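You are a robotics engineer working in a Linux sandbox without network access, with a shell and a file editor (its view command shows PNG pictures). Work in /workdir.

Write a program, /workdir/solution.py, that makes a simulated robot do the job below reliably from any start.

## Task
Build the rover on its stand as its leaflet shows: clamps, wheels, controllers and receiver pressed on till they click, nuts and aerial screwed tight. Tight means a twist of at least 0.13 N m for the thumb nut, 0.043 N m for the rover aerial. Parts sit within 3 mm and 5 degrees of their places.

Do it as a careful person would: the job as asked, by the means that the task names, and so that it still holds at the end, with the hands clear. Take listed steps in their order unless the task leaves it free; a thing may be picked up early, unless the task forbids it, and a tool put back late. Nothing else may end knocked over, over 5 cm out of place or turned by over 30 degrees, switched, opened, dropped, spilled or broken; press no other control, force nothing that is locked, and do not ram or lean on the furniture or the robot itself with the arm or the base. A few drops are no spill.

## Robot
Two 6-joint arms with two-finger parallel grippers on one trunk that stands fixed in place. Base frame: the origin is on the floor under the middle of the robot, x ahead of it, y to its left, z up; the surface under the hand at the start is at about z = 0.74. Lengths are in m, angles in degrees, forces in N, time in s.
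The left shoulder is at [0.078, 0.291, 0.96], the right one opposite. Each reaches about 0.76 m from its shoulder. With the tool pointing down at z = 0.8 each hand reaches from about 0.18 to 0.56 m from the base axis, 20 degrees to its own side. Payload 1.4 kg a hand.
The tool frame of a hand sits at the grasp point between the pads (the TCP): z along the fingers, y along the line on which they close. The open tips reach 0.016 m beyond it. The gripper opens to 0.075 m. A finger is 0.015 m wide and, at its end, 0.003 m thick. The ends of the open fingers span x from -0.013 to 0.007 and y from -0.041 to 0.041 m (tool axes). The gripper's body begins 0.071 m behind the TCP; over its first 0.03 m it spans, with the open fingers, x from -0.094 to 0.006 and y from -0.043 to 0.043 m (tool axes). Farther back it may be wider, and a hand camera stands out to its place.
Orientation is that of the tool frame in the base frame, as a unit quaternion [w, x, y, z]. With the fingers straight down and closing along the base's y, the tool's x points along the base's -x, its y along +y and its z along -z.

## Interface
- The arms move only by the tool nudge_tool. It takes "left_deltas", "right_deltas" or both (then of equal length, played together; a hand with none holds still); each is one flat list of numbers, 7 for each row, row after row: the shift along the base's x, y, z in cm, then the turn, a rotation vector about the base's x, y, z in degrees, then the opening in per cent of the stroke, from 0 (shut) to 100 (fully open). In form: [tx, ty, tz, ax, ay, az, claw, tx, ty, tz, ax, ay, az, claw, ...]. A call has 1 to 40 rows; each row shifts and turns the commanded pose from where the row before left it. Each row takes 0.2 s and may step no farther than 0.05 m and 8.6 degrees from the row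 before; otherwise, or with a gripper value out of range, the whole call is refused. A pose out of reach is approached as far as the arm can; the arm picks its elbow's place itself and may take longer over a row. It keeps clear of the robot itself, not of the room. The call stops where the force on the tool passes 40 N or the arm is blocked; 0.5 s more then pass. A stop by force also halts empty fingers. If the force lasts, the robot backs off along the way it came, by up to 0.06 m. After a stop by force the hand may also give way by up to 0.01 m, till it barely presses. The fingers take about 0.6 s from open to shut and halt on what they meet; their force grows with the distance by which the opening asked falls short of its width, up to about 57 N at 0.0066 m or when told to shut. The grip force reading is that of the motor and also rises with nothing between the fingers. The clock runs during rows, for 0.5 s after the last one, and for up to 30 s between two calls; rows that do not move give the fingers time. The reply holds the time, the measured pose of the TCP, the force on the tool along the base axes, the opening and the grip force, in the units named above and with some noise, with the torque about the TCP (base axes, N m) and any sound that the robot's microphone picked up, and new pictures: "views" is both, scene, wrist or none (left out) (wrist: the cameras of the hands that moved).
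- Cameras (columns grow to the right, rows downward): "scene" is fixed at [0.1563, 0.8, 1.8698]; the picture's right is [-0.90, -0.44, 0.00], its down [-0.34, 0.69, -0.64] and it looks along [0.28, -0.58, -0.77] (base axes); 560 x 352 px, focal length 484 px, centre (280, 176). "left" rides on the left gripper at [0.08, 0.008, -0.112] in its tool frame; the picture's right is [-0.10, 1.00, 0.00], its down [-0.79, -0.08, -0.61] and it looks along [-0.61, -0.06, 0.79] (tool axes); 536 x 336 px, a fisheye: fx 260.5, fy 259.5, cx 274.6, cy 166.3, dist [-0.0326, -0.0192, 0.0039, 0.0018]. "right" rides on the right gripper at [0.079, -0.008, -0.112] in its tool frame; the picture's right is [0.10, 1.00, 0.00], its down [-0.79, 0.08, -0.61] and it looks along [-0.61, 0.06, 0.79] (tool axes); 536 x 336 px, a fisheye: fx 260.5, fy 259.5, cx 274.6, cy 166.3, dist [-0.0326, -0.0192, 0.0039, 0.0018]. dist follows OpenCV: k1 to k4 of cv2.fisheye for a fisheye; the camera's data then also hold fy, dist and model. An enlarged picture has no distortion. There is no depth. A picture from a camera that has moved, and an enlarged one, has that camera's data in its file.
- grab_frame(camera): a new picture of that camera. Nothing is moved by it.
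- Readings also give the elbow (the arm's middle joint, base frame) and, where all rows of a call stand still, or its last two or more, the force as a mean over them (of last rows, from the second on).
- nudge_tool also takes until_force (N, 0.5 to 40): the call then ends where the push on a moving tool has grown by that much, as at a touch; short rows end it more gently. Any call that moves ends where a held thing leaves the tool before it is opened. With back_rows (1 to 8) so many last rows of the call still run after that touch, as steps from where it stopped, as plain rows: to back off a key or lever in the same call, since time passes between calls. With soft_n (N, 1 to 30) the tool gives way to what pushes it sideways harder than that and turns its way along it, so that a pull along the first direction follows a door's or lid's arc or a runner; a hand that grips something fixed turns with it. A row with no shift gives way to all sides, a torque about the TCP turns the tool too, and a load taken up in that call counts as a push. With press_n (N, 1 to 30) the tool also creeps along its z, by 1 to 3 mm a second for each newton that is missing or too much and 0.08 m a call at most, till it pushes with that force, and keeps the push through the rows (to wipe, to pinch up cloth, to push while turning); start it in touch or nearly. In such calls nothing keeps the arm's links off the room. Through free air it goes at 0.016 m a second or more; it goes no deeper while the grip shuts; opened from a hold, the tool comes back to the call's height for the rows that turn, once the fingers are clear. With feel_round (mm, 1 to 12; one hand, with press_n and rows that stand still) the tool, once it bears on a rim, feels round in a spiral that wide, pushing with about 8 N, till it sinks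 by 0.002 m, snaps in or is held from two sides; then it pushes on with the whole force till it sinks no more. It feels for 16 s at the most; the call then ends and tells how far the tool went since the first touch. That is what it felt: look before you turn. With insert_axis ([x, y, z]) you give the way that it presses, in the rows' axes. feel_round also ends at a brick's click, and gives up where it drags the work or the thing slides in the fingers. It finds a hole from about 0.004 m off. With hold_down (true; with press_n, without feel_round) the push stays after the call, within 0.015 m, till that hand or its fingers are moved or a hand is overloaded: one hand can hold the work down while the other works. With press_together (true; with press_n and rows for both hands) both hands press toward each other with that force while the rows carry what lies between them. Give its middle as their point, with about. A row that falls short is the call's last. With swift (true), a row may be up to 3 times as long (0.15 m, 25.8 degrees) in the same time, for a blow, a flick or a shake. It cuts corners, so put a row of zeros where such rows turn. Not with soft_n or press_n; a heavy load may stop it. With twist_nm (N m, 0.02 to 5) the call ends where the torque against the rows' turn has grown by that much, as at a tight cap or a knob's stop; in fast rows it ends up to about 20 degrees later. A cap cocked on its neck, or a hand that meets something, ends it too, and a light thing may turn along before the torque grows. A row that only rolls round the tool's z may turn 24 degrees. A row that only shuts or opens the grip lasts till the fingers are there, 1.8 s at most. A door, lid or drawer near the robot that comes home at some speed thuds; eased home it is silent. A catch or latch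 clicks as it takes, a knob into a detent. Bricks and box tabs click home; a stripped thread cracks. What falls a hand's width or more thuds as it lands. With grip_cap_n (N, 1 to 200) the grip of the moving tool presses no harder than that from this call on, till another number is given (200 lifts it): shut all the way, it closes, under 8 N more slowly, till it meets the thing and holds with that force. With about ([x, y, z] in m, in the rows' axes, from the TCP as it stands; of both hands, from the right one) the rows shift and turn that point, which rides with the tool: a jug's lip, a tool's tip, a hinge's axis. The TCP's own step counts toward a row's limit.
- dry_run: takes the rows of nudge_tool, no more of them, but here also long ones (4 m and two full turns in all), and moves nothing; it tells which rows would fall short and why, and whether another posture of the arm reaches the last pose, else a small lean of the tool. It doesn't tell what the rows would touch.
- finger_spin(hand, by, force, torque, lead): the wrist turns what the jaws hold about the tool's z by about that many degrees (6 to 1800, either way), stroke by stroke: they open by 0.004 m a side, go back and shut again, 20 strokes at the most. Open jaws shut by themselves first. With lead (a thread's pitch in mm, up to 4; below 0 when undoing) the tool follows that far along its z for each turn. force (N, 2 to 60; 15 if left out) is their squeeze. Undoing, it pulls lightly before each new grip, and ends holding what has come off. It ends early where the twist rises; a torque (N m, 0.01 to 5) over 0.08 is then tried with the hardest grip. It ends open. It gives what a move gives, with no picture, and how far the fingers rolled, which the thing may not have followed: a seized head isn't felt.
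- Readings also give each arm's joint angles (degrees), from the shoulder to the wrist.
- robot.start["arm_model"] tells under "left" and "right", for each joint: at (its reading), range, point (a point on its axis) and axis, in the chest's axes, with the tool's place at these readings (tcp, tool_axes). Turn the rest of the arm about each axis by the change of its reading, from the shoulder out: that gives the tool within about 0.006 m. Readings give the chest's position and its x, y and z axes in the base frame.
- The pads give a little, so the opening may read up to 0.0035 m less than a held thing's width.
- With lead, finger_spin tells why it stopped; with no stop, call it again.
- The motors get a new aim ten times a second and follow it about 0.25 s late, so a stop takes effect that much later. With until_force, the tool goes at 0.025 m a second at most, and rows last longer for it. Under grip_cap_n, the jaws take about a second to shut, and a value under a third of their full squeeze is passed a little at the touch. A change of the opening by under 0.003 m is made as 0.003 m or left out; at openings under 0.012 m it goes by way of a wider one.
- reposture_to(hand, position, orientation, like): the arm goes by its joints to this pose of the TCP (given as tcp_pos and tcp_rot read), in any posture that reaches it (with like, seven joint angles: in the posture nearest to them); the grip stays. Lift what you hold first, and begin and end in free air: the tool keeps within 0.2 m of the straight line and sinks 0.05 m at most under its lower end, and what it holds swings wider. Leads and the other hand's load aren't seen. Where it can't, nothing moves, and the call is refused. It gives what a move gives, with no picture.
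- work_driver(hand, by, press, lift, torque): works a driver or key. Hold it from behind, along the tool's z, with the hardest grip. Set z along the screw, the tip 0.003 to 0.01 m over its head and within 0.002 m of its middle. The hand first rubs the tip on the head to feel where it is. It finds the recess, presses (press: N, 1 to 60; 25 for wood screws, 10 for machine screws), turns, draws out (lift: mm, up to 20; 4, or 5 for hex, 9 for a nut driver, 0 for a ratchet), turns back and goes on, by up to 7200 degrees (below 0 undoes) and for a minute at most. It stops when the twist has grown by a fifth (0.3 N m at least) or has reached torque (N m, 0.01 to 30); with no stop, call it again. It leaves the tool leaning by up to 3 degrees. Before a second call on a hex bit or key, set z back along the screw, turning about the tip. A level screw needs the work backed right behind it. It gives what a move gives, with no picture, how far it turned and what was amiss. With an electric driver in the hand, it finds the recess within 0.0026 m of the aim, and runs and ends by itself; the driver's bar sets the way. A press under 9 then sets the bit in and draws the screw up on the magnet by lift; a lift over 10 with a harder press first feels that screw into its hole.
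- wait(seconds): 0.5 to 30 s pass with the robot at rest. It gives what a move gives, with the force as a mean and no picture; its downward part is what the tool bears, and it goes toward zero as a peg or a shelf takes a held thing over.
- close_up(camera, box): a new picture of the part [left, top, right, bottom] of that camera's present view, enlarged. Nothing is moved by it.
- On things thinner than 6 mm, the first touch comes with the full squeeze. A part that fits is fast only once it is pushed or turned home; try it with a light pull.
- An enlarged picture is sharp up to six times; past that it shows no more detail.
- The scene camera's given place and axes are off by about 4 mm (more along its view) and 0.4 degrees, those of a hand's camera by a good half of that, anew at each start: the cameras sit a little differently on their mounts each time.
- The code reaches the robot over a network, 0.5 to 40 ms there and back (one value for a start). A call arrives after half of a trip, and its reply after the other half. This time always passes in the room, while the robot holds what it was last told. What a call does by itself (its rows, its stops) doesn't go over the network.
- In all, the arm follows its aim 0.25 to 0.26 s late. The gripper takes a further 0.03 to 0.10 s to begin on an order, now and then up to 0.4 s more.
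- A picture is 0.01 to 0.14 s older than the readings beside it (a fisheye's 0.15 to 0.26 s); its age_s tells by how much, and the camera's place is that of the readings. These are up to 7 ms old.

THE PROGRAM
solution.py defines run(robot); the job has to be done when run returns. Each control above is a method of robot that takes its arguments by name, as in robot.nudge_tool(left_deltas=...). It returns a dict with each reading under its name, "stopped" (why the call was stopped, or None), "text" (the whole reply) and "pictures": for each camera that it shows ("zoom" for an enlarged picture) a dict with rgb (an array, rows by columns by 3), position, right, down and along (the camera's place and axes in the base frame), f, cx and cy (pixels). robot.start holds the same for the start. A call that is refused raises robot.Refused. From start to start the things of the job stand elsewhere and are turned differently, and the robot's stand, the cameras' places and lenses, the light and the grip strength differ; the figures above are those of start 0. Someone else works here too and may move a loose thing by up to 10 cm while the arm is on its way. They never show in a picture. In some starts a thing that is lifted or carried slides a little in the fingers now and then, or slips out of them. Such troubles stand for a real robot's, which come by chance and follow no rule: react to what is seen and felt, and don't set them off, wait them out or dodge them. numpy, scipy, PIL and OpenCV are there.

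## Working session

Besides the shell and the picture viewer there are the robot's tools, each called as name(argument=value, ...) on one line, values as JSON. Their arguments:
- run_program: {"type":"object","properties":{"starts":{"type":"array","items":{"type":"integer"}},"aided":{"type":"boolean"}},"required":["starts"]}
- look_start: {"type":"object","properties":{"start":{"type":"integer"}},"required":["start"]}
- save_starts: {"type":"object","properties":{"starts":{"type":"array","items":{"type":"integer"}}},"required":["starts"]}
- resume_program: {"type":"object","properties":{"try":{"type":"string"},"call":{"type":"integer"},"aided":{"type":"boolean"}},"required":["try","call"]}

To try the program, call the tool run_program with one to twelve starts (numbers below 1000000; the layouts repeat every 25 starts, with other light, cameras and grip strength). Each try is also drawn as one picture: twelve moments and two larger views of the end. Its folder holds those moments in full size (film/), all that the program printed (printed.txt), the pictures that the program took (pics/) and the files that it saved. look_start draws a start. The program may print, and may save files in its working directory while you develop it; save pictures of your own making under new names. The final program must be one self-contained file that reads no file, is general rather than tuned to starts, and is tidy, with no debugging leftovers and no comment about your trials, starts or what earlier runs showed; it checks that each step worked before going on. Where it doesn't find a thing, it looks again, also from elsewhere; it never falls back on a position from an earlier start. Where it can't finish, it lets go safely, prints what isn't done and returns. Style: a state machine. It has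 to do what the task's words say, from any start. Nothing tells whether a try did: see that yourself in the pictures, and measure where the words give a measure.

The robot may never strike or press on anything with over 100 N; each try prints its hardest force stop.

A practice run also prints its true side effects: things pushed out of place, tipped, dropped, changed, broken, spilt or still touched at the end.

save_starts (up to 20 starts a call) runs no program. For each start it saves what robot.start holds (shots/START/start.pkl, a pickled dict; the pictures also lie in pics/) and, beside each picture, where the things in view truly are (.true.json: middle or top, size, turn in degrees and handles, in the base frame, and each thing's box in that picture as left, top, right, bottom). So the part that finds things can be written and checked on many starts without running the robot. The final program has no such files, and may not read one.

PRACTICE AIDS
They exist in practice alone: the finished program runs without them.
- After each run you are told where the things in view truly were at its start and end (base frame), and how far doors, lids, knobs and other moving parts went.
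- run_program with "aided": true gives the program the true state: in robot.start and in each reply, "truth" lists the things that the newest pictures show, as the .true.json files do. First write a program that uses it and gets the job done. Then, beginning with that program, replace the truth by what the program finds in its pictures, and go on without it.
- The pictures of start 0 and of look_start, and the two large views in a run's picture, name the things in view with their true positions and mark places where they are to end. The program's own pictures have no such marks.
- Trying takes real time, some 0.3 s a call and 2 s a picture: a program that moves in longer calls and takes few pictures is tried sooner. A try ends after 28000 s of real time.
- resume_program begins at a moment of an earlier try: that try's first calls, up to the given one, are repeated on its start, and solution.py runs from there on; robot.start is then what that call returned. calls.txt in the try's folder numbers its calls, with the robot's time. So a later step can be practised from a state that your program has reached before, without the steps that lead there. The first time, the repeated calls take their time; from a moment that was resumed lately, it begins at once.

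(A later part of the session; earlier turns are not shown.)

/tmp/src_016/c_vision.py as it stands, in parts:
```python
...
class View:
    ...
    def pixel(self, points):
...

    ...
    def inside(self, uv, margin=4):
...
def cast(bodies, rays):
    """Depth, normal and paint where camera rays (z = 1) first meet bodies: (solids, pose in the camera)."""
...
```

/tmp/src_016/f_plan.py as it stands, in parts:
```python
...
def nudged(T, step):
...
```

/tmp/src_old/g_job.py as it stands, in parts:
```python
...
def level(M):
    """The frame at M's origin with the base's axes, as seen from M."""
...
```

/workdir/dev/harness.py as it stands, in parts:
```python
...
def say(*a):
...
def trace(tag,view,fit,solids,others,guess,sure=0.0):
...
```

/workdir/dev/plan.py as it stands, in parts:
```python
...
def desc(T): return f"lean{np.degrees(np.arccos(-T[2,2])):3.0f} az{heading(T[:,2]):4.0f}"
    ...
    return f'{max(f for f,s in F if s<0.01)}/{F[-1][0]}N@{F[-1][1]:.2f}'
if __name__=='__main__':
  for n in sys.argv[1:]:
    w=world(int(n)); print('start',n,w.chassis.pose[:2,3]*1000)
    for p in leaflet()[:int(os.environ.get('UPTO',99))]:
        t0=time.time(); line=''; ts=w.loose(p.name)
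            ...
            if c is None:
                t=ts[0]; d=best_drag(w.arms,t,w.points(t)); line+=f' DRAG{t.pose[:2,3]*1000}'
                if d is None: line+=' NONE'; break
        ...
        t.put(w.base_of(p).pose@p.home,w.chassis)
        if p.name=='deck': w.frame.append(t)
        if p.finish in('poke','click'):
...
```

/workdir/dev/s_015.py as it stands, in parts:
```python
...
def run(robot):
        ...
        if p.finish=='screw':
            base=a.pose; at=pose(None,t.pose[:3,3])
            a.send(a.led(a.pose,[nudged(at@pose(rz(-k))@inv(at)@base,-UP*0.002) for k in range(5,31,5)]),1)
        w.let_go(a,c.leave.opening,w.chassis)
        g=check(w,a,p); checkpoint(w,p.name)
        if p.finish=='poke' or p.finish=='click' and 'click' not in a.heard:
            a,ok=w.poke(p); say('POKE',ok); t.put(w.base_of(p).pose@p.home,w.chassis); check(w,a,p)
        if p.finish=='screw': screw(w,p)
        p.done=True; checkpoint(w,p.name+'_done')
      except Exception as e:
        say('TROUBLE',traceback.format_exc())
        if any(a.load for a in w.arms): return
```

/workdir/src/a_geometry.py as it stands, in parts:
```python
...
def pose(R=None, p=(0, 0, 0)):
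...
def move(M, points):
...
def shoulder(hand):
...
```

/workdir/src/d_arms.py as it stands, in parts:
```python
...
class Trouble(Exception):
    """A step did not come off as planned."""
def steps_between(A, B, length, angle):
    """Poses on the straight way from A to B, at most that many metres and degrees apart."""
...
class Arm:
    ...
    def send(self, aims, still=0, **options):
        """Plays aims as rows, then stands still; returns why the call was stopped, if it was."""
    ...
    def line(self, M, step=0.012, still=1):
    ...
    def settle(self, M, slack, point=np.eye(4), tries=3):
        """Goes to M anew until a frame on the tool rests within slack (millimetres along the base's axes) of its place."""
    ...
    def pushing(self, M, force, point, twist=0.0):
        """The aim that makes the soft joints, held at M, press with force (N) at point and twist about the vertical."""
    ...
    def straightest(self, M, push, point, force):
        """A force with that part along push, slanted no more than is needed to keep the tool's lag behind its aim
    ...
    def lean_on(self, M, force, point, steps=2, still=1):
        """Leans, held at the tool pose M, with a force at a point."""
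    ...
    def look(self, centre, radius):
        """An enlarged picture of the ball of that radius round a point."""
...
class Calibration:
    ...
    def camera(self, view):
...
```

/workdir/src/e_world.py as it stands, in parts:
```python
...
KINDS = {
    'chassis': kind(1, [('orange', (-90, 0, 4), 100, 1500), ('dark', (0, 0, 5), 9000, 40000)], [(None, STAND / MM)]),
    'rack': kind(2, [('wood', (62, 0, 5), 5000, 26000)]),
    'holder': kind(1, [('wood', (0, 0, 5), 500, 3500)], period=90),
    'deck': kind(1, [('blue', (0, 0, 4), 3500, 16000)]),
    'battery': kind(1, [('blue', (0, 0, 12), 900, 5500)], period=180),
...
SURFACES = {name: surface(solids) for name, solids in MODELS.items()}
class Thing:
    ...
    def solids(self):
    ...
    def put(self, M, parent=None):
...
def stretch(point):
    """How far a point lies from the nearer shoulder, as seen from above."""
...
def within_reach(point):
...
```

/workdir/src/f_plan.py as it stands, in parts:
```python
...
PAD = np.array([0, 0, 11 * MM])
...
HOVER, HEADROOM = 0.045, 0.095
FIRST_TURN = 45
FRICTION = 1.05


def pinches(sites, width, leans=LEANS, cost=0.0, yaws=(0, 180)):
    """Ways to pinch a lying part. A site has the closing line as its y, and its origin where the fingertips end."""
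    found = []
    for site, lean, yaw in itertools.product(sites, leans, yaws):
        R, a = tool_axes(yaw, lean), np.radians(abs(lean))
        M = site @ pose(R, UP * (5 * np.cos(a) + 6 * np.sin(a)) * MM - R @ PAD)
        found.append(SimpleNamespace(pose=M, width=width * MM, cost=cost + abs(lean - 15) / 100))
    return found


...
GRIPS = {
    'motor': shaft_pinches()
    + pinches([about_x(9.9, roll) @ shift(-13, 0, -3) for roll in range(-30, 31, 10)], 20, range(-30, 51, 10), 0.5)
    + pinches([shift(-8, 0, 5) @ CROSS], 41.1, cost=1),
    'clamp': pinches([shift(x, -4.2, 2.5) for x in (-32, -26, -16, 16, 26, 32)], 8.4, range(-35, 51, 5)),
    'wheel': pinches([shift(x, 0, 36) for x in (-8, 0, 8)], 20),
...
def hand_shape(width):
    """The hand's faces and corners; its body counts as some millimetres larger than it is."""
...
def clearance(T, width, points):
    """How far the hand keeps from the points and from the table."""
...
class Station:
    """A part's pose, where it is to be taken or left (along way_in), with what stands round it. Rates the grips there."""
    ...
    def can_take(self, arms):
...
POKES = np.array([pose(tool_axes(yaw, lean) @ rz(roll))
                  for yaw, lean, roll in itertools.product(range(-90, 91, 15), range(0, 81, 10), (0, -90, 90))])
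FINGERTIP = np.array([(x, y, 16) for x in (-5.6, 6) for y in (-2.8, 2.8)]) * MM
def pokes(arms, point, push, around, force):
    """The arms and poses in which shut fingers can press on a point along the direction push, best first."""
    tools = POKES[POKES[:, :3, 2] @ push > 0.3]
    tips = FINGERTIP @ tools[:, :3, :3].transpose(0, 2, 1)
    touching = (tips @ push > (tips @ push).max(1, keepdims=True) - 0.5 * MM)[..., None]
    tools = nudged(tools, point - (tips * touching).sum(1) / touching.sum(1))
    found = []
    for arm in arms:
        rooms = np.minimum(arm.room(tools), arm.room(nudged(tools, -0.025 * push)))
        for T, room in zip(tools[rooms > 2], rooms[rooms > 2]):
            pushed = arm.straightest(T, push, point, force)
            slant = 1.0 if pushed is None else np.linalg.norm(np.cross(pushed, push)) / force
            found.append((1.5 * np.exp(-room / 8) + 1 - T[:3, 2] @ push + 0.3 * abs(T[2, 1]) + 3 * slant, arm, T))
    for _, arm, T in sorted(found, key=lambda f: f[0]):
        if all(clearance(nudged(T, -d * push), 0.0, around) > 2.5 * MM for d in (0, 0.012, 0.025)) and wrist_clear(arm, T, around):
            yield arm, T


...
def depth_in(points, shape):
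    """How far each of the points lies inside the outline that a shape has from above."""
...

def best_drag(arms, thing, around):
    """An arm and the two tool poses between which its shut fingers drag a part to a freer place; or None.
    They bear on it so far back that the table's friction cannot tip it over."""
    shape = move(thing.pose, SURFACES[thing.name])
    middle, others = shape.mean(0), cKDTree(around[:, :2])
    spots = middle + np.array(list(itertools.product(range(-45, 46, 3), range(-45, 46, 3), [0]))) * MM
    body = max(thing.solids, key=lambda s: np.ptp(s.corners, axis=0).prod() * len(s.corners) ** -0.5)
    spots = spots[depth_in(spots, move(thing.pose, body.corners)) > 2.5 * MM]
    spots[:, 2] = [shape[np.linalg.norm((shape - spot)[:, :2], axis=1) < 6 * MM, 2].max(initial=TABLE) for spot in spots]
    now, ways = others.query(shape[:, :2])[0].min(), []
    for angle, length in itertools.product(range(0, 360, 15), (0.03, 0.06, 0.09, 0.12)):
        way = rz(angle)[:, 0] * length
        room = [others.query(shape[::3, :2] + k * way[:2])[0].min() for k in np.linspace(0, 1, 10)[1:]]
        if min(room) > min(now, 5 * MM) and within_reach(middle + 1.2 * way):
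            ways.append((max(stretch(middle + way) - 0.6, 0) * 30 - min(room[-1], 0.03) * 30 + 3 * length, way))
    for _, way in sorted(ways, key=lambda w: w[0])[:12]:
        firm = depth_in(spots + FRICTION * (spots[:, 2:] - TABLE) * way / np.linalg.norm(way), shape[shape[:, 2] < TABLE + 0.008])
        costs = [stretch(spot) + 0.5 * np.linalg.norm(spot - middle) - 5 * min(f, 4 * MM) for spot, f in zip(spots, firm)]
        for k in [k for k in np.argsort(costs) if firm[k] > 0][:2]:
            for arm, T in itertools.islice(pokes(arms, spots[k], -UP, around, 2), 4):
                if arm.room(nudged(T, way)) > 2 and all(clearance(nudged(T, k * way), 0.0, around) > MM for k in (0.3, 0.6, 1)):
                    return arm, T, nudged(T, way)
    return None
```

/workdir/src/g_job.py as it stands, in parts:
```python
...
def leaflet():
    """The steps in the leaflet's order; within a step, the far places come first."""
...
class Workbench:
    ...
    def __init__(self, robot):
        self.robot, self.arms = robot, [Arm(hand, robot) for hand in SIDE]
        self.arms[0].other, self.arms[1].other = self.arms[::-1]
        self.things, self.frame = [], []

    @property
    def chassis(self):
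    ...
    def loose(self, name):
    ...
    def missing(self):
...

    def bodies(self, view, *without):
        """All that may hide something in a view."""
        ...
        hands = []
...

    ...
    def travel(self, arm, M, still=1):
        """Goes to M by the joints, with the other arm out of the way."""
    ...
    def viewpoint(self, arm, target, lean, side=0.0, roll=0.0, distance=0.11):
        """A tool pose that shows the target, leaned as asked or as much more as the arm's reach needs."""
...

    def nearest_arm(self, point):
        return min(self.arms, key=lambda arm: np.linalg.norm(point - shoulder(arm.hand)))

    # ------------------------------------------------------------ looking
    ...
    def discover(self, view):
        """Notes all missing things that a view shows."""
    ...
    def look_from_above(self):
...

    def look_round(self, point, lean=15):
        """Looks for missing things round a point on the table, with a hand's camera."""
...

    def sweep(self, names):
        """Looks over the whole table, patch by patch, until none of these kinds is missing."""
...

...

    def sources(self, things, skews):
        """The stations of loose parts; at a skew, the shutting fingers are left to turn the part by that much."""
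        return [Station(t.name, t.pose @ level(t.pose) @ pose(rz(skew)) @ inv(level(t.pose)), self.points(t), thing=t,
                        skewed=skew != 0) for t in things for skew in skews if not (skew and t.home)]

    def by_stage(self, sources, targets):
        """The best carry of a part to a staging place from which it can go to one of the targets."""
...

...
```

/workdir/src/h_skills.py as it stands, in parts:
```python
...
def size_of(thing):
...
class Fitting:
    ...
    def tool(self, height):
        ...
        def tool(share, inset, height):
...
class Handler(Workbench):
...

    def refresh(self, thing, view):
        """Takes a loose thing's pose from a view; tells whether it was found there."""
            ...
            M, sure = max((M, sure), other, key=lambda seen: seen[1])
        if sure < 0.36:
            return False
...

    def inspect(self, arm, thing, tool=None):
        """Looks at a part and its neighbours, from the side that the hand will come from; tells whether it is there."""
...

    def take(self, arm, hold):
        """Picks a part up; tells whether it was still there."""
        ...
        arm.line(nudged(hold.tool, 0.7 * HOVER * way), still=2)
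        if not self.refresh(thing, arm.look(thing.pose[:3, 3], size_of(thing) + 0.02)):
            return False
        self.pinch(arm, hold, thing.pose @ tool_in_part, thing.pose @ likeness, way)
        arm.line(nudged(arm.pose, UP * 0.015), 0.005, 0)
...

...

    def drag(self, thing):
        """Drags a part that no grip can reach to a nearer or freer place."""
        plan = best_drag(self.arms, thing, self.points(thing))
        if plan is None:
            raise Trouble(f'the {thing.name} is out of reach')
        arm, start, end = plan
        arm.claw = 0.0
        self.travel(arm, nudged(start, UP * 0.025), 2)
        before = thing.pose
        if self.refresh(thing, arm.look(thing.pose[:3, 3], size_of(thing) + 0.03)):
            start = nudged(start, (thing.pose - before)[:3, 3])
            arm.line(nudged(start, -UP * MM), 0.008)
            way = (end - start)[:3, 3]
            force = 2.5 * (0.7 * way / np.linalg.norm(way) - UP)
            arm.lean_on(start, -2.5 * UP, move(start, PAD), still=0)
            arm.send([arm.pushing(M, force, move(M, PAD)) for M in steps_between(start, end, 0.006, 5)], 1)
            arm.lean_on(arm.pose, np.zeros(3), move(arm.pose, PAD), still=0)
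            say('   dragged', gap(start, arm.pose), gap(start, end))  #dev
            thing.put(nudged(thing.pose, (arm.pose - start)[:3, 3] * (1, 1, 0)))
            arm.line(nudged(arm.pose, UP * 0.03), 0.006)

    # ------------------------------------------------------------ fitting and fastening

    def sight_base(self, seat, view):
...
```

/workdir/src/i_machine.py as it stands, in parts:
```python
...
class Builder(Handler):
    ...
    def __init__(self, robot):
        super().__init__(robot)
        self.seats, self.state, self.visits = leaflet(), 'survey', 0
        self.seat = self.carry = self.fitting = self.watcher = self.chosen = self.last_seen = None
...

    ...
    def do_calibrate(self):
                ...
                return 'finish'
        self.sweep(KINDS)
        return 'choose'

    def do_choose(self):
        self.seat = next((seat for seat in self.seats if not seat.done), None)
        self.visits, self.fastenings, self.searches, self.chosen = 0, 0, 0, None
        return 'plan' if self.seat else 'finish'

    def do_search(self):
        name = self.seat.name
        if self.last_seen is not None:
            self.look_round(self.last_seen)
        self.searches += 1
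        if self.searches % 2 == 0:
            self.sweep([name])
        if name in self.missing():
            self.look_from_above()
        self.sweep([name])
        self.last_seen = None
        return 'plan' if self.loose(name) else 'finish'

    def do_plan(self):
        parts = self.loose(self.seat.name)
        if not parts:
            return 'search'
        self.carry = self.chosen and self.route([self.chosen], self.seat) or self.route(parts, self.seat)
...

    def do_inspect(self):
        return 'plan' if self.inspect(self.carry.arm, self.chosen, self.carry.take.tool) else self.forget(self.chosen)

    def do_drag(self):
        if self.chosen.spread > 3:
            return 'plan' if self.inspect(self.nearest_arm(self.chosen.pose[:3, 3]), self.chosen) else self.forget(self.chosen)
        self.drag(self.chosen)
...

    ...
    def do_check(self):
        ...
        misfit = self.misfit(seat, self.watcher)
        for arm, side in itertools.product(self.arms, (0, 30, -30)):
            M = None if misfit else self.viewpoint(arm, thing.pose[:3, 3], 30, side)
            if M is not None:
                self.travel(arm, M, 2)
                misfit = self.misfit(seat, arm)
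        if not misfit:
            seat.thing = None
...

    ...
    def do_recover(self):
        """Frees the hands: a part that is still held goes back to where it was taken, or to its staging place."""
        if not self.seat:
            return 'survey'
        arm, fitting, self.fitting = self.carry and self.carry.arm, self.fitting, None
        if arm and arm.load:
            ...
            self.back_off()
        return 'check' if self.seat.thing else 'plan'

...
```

View /tmp/a.png

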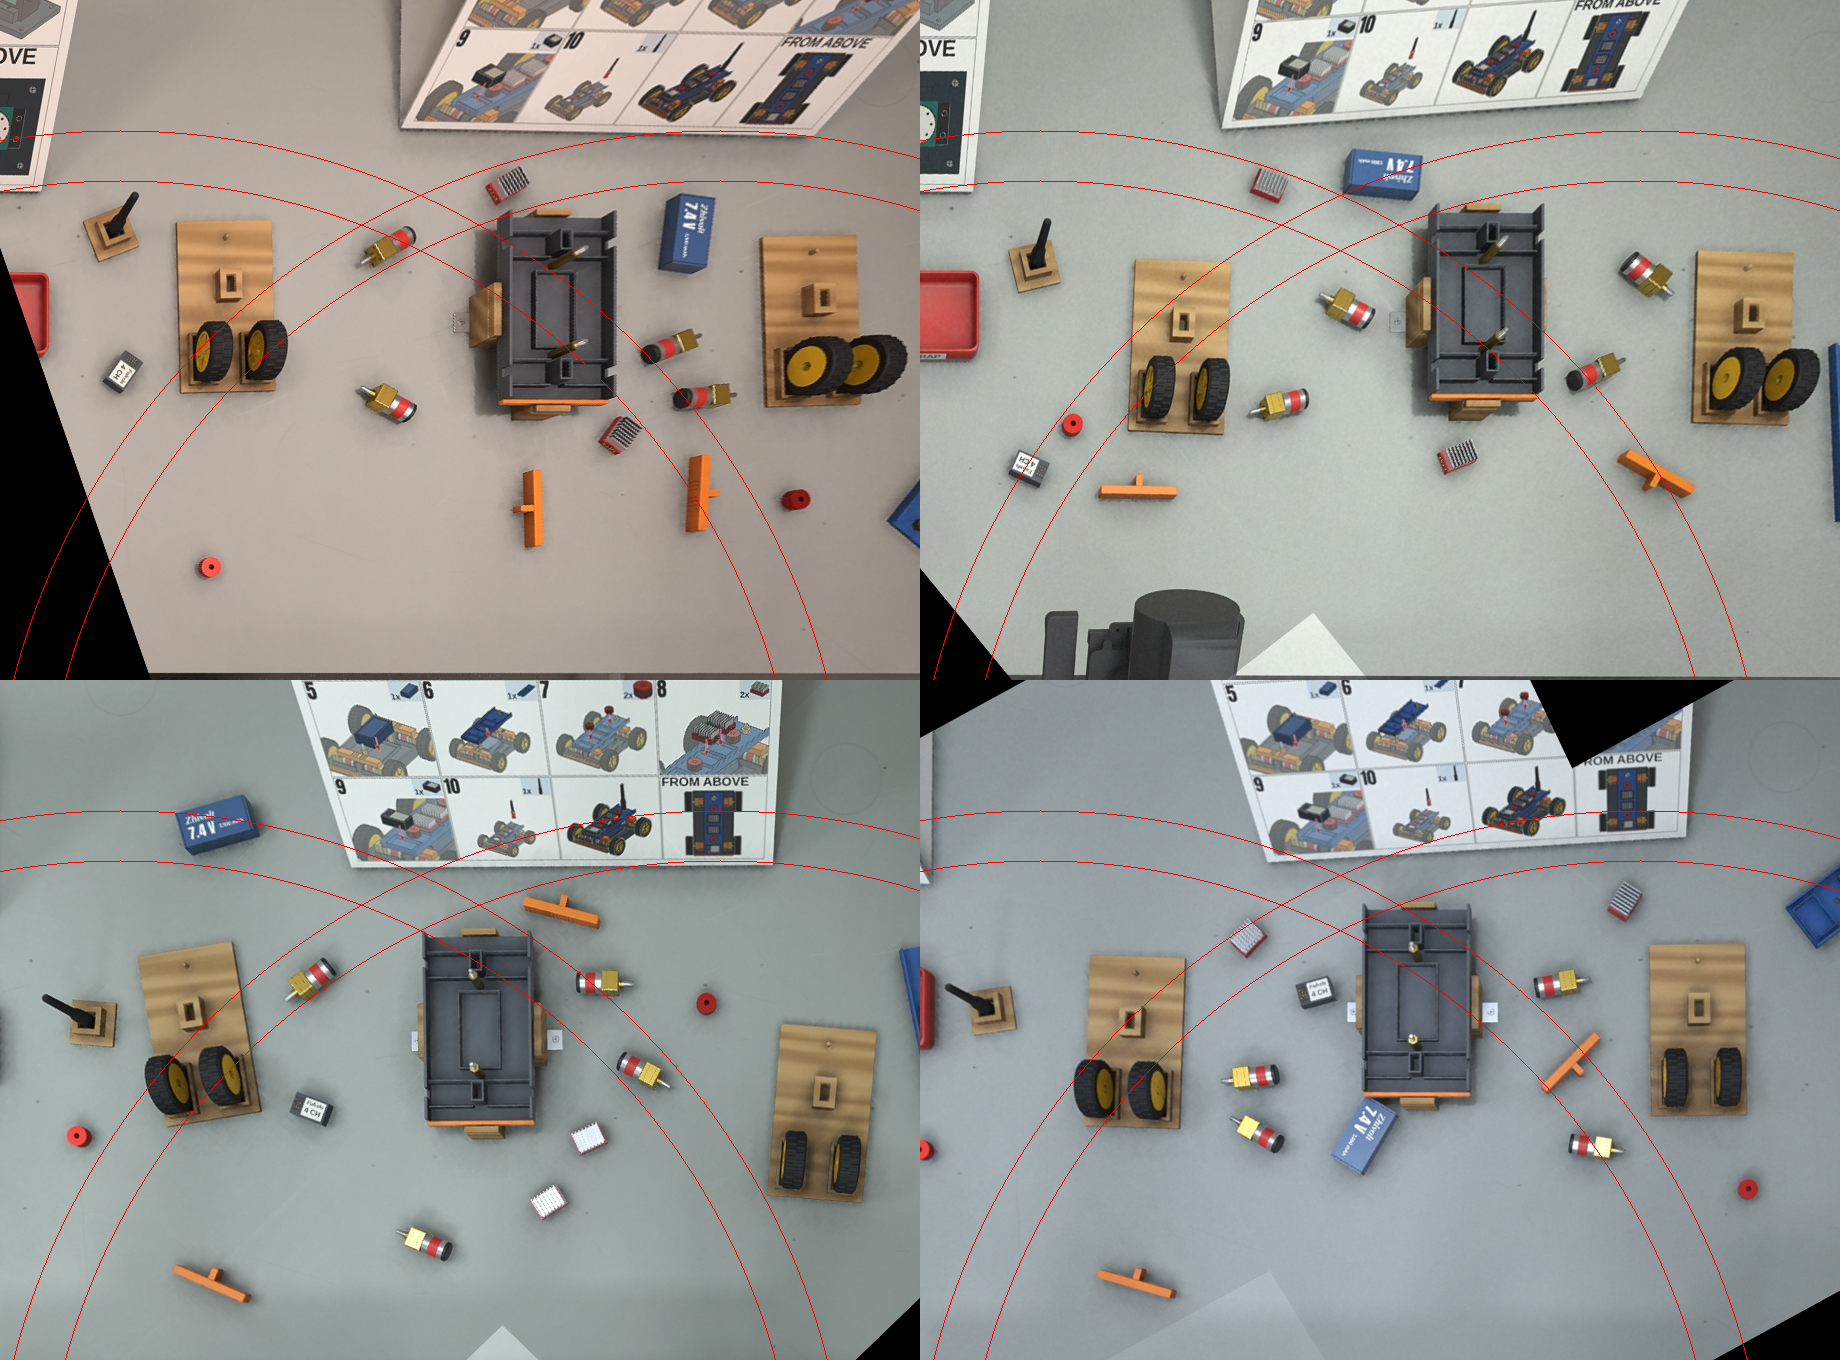

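```bash
cd /workdir; grep -E "found controller|STATE (cal|choose)" runs/017_start10/log.txt | head; python - <<'E'
def sub(f,a,b,n=1):
    s=open(f).read(); assert s.count(a)>=1,(f,a); assert n is None or s.count(a)==n,(f,a,s.count(a)); open(f,'w').write(s.replace(a,b))
def between(f,a,b,new):
    s=open(f).read(); i=s.index(a); j=s.index(b,i) if b else len(s); open(f,'w').write(s[:i]+new+s[j:])
f='src/f_plan.py'
sub(f,"range(-90, 91, 15), range(0, 81, 10), (0, -90, 90))","range(-90, 91, 15), (0, 10, 20, 30, 40, 50, 55, 60, 65, 70, 80), (0, -90, 90))")
sub(f,"""            pushed = arm.straightest(T, push, point, force)
            slant = 1.0 if pushed is None else np.linalg.norm(np.cross(pushed, push)) / force
""","""            pushed = arm.straightest(T, push, point, force) if force > 5 else push
            slant = 1.0 if pushed is None else np.linalg.norm(np.cross(pushed, push)) / force
""")
sub(f,"    found = []\n    for arm in arms:\n        rooms","    around, found = around[np.linalg.norm(around - point, axis=1) < 0.32], []\n    for arm in arms:\n        rooms")
between(f,"def best_drag(",None,'''def top_spots(thing):
    """Some points, spread over a part's top, that a fingertip can rest on."""
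    shape = move(thing.pose, SURFACES[thing.name])
    body = max(thing.solids, key=lambda s: np.ptp(s.corners, axis=0).prod() / len(s.corners) ** 0.5)
    corners = move(thing.pose, body.corners)
    spots = corners.mean(0) + np.array(list(itertools.product(range(-46, 47, 2), range(-46, 47, 2), [0]))) * MM
    spots, chosen = spots[depth_in(spots, corners) > 2.8 * MM], [corners.mean(0)]
    for _ in range(12):
        chosen.append(spots[cKDTree(chosen).query(spots)[0].argmax()])
    return np.array([(*p[:2], shape[np.linalg.norm((shape - p)[:, :2], axis=1) < 6 * MM, 2].max(initial=TABLE)) for p in chosen])


def best_drag(arms, thing, around, later):
    """An arm and the two tool poses between which its shut fingers drag a part to a nearer or freer place, away from
    what stands round it now and later; or None. They bear on it so far back that the table's friction cannot tip it."""
    shape, spots = move(thing.pose, SURFACES[thing.name]), top_spots(thing)
    middle, present, future = shape.mean(0), cKDTree(around[:, :2]), cKDTree(later[:, :2])

    def badness(way):
        room = future.query(shape[::3, :2] + way[:2])[0].min()
        return 30 * max(stretch(middle + way) - 0.58, 0) - 30 * min(room, 0.035) + 2 * np.linalg.norm(way)

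    least = min(present.query(shape[::3, :2])[0].min() - 0.5 * MM, 5 * MM)
    ways = [rz(angle)[:, 0] * length for angle in range(75, 286, 15) for length in (0.03, 0.06, 0.09, 0.12)]
    ways += [rz(angle)[:, 0] * length for angle in range(-60, 61, 30) for length in (0.03, 0.06) if middle[0] < 0.55]
    ways = [way for way in ways if within_reach(middle + 1.2 * way)
            and all(present.query(shape[::3, :2] + k * way[:2])[0].min() > least for k in np.linspace(0.1, 1, 10))]
    starts = functools.cache(lambda k: list(itertools.islice(pokes(arms, spots[k], -UP, around, 2), 12)))
    for way, friction in itertools.product(sorted(ways, key=badness), FRICTIONS):
        firm = depth_in(spots + friction * (spots[:, 2:] - TABLE) * way / np.linalg.norm(way), shape[shape[:, 2] < TABLE + 0.008])
        for k in sorted(np.nonzero(firm > 0)[0], key=lambda k: np.linalg.norm(spots[k] - middle) - 5 * min(firm[k], 4 * MM)):
            for arm, T in starts(k):
                if arm.room(nudged(T, way)) > 2 and all(clearance(nudged(T, s * way), 0.0, around) > 2 * MM for s in (1, 0.6, 0.3)):
                    return arm, T, nudged(T, way)
    return None
''')
sub(f,"FRICTION = 1.05\n","FRICTIONS = (1.05, 0.8)\n")
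f='src/g_job.py'
sub(f,"""        self.things, self.frame = [], []
""","""        self.things, self.frame, self.seats = [], [], leaflet()
""")
sub(f,"""    def bodies(self, view, *without):""",'''    def later_points(self, thing):
        """What will stand round a part by its turn: all that does now, and the parts fitted earlier with their ways in."""
        earlier = itertools.takewhile(lambda seat: seat.name != thing.name, self.seats)
        return np.vstack([self.points(thing)] + [
            move(self.chassis.pose @ nudged(seat.home, d * seat.way), SURFACES[seat.name])
            for seat in earlier if seat.base == 'chassis' and not seat.done for d in (0, 0.02 * (1 - seat.way[2]))])

    def bodies(self, view, *without):''')
sub(f,"""    def nearest_arm(self, point):
        return min(self.arms, key=lambda arm: np.linalg.norm(point - shoulder(arm.hand)))
""",'''    def openness(self, arm, M, points, without=None):
        """The share of the points that nothing hides from the hand's camera at the tool pose M."""
        back = inv(M @ arm.mount)
        points = move(back, points)
        bodies = [(t.solids, back @ t.pose) for t in self.things if t is not without and t.parent not in self.arms]
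        return np.mean(cast(bodies, points / points[:, 2:])[0] > points[:, 2] - 2 * MM)

    def viewpoints(self, points, without=None, distance=0.11):
        """The arms and tool poses that show the points, best first."""
        found, target = [], points.mean(0)
        for arm, (side, roll) in itertools.product(self.arms, ((0, 0), (0, 90), (0, -90), (30, 0), (-30, 0))):
            M = self.viewpoint(arm, target, 20, side, roll, distance)
            if M is not None:
                far = np.linalg.norm(target - shoulder(arm.hand))
                found.append((self.openness(arm, M, points, without) - (abs(roll) + abs(side)) / 600 - far, arm, M))
        return [f[1:] for f in sorted(found, key=lambda f: -f[0])]
''')
between(f,"    def look_round(","    def sweep(",'''    def look_round(self, point, radius=0.06):
        """Looks for missing things round a point on the table, with a hand's camera."""
        point = np.r_[point[:2], TABLE + 0.008]
        ring = np.array([point + r * radius * rz(a)[:, 0] for r in (0.3, 1) for a in range(0, 360, 30)])
        for arm, M in self.viewpoints(ring, distance=0.18)[:1]:
            arm.claw = 100.0
            self.travel(arm, M, 2)
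            view = arm.look(point, 0.17)
            trace('round', view, Fit(inv(view.pose) @ self.chassis.pose), self.chassis.solids[:2], (), inv(view.pose) @ self.chassis.pose)  #dev
            self.discover(view)

''')
sub(f,"""    def by_stage(self,""",'''    def awkward(self, thing):
        """Whether a loose part will be out of reach by its turn, or in the way before it."""
        later = self.later_points(thing)
        if cKDTree(later[len(self.points(thing)):]).query(move(thing.pose, SURFACES[thing.name]))[0].min() < 4 * MM:
            return True
        return not any(station.can_take(self.arms) for station in self.sources([thing], (0, -15, 15), later))

    def by_stage(self,''')
sub(f,"    def sources(self, things, skews):","    def sources(self, things, skews, around=None):")
sub(f,"""        return [Station(t.name, t.pose @ level(t.pose) @ pose(rz(skew)) @ inv(level(t.pose)), self.points(t), thing=t,
                        skewed=skew != 0) for t in things for skew in skews if not (skew and t.home)]""","""        return [Station(t.name, t.pose @ level(t.pose) @ pose(rz(skew)) @ inv(level(t.pose)),
                        self.points(t) if around is None else around, thing=t, skewed=skew != 0)
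                for t in things for skew in skews if not (skew and t.home)]""")
f='src/h_skills.py'
between(f,"    def inspect(","    def take(",'''    def in_sight(self, arm, M, thing):
        return self.openness(arm, M, move(thing.pose, SURFACES[thing.name][::9]), thing)

    def inspect(self, thing, carry=None):
        """Looks at a part and its neighbours, if it can from the side that the hand will come from; tells whether it is there."""
        stances = []
        if carry:
            M = nudged(carry.take.tool, -0.09 * carry.take.tool[:3, 2])
            M[2, 3] += max(0, TABLE + HEADROOM - move(M, hand_shape(STROKE)[2])[:, 2].min())
            stances = [(carry.arm, M)] if carry.arm.room(M) > 2 and self.in_sight(carry.arm, M, thing) > 0.6 else []
        for arm, M in (stances + self.viewpoints(move(thing.pose, SURFACES[thing.name][::9]), thing))[:2]:
            arm.claw = 100.0
            self.travel(arm, M, 2)
            view = arm.look(thing.pose[:3, 3], 0.11)
            for t in self.things:
                if t.parent is None and t not in (self.chassis, thing) and t.spread > 4 \\
                        and view.inside(view.pixel(move(inv(view.pose), t.pose[:3, 3])), 30):
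                    self.refresh(t, view, 0.5)
            if self.refresh(thing, view):
                return True
        return False

    def last_look(self, arm, thing):
        """Looks at a part from just before it, unless something hides it; tells whether it is still there."""
        return self.in_sight(arm, arm.pose, thing) < 0.45 or self.refresh(thing, arm.look(thing.pose[:3, 3], size_of(thing) + 0.02))

''')
sub(f,"    def refresh(self, thing, view):","    def refresh(self, thing, view, least=0.36):")
sub(f,"        if sure < 0.36:","        if sure < least:")
sub(f,"        if not self.refresh(thing, arm.look(thing.pose[:3, 3], size_of(thing) + 0.02)):\n            return False\n        self.pinch","        if not self.last_look(arm, thing):\n            return False\n        self.pinch")
between(f,"    def drag(self","    # ------------------------------------------------------------ fitting and",'''    def drag(self, thing):
        """Drags a part that no grip can reach to a nearer or freer place."""
        plan = best_drag(self.arms, thing, self.points(thing), self.later_points(thing))
        if plan is None:
            raise Trouble(f'the {thing.name} is out of reach')
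        arm, start, end = plan
        way, before = (end - start)[:3, 3], thing.pose
        arm.claw = 0.0
        self.travel(arm, nudged(start, UP * 0.025), 2)
        if self.last_look(arm, thing):
            start = nudged(start, (thing.pose - before)[:3, 3])
            arm.line(nudged(start, 4 * MM * UP), 0.008, 0)
            arm.settle(nudged(start, 4 * MM * UP), (1.5, 1.5, 2))
            arm.line(start, 0.003, 0)
            arm.lean_on(start, -2.5 * UP, move(start, PAD), still=0)
            force = 2.5 * (0.7 * way / np.linalg.norm(way) - UP)
            arm.send([arm.pushing(M, force, move(M, PAD)) for M in steps_between(start, nudged(start, way), 0.006, 5)], 1)
            arm.lean_on(arm.pose, np.zeros(3), move(arm.pose, PAD), still=0)
            say('   dragged', gap(start, arm.pose), way / MM)  #dev
            thing.put(nudged(thing.pose, (arm.pose - start)[:3, 3] * (1, 1, 0)))
            arm.line(nudged(arm.pose, UP * 0.03), 0.006)

''')
f='src/i_machine.py'
sub(f,"self.seats, self.state, self.visits = leaflet(), 'survey', 0","self.state, self.visits, self.tidied = 'survey', 0, []")
sub(f,"""        self.sweep(KINDS)
        return 'choose'
""",'''        self.sweep(KINDS)
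        return 'tidy'

    def do_tidy(self):
        """While the chassis is bare, parts are dragged clear that could not be reached later."""
        self.visits, self.searches = 0, 0
        parts = [t for t in self.things if t.name in GRIPS and t.rest is not None and t.name != 'wheel']
        for thing in sorted(parts, key=lambda t: stretch(t.pose[:3, 3])):
            if self.tidied.count(thing.name) < 8 and self.awkward(thing):
                self.tidied.append(thing.name)
                self.chosen = thing
                return 'drag'
        return 'choose'
''')
between(f,"    def do_search(","    def do_plan(",'''    def do_search(self):
        names = [self.seat.name] if self.seat else self.missing()
        if self.last_seen is not None:
            self.look_round(self.last_seen)
        self.last_seen, self.searches = None, self.searches + 1
        if self.searches % 2 == 0:
            self.sweep(names)
        if set(names) & set(self.missing()):
            self.look_from_above()
        self.sweep(names)
        return 'plan' if not self.seat or self.loose(self.seat.name) else 'finish'

''')
sub(f,"""    def do_plan(self):
""","""    def do_plan(self):
        if not self.seat:
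            return 'tidy'
""")
sub(f,"self.inspect(self.carry.arm, self.chosen, self.carry.take.tool)","self.inspect(self.chosen, self.carry)")
sub(f,"self.inspect(self.nearest_arm(self.chosen.pose[:3, 3]), self.chosen)","self.inspect(self.chosen)")
sub(f,"""        if not self.seat:
            return 'survey'
        arm, fitting""","""        if min(len(arm.calibration.sights) for arm in self.arms) < 4:
            return 'survey'
        arm, fitting""")
sub(f,"return 'check' if self.seat.thing else 'plan'","return 'check' if self.seat and self.seat.thing else 'plan'")
sub(f,"""        for arm, side in itertools.product(self.arms, (0, 30, -30)):
            M = None if misfit else self.viewpoint(arm, thing.pose[:3, 3], 30, side)
            if M is not None:
                self.travel(arm, M, 2)
                misfit = self.misfit(seat, arm)
""","""        for arm, M in [] if misfit else self.viewpoints(move(thing.pose, SURFACES[thing.name][::9]), thing)[:4]:
            if not misfit:
                self.travel(arm, M, 2)
                misfit = self.misfit(seat, arm)
""")
f='dev/plan.py'
sub(f,"best_drag(w.arms,t,w.points(t))","best_drag(w.arms,t,w.points(t),w.later_points(t))")
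sub(f,"    for p in leaflet()[:int","""    w.seats=leaflet(); tidy(w)
    for p in w.seats[:int""")
sub(f,"        if p.name=='deck'","        p.done=True\n        if p.name=='deck'")
sub(f,"if __name__","""def tidy(w):
    tried=[]
    while 1:
        t0=time.time()
        parts=[t for t in w.things if t.name in GRIPS and t.rest is not None and t.name!='wheel']
        t=next((t for t in sorted(parts,key=lambda t:stretch(t.pose[:3,3])) if tried.count(t.name)<4 and w.awkward(t)),None)
        if t is None: print(f'tidy done {time.time()-t0:.1f}s'); return
        tried.append(t.name); d=best_drag(w.arms,t,w.points(t),w.later_points(t))
        print(f' TIDY {t.name} {np.round(t.pose[:2,3]*1000)} {time.time()-t0:.1f}s',d and f'{d[0].hand[0]} {desc(d[1])} {np.round((d[2]-d[1])[:2,3]*1000)}',flush=True)
        if d: t.put(nudged(t.pose,(d[2]-d[1])[:3,3]))
        else: tried+=[t.name]*4
if __name__""")
E
(UPTO=0 python dev/plan.py 2 3 4 5 > /tmp/p1.txt 2>&1 &) ; UPTO=0 python dev/plan.py 8 9 10 > /tmp/p2.txt 2>&1; sleep 5; cat /tmp/p1.txt /tmp/p2.txt
```

```text
[13 6s] STATE calibrate None None
[54 95s]    found controller [ 459.63 -168.87  739.84] 0.63
[54 95s]    found controller [ 396.27 -129.12  740.18] 0.53
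[54 95s] STATE choose None None
start 2 [589.63 -81.44]
 TIDY deck [ 727. -531.] 2.5s r lean 50 az -15 [-120.    0.]
tidy done 1.8s
start 3 [543.77  35.81]
 TIDY controller [474. 125.] 1.1s l lean 10 az -30 [-104.   60.]
tidy done 3.0s
start 4 [553.98  19.26]
tidy done 1.6s
start 5 [ 559.13 -164.73]
 TIDY controller [ 599. -257.] 0.7s r lean 10 az   0 [-78. -45.]
tidy done 0.6s
start 8 [ 599.51 -111.41]
 TIDY controller [734. -86.] 7.8s None
tidy done 1.6s
start 9 [ 600.52 -127.57]
 TIDY controller [735.  71.] 1.1s l lean 55 az -15 [-120.    0.]
 TIDY battery [743. -40.] 2.6s l lean 60 az -15 [  0. 120.]
 TIDY battery [743.  80.] 0.8s l lean 55 az -15 [-31. 116.]
tidy done 0.4s
start 10 [561.   -65.88]
 TIDY battery [773. 201.] 1.0s l lean 55 az -15 [-85.  85.]
tidy done 0.7s
```

```bash
cd /workdir; ls; wc -l src/*.py
```

```text
dev
pics
runs
shots
solution.py
src
start0
   166 src/a_geometry.py
   126 src/b_models.py
   266 src/c_vision.py
   241 src/d_arms.py
   173 src/e_world.py
   262 src/f_plan.py
   296 src/g_job.py
   367 src/h_skills.py
   201 src/i_machine.py
  2098 total
```

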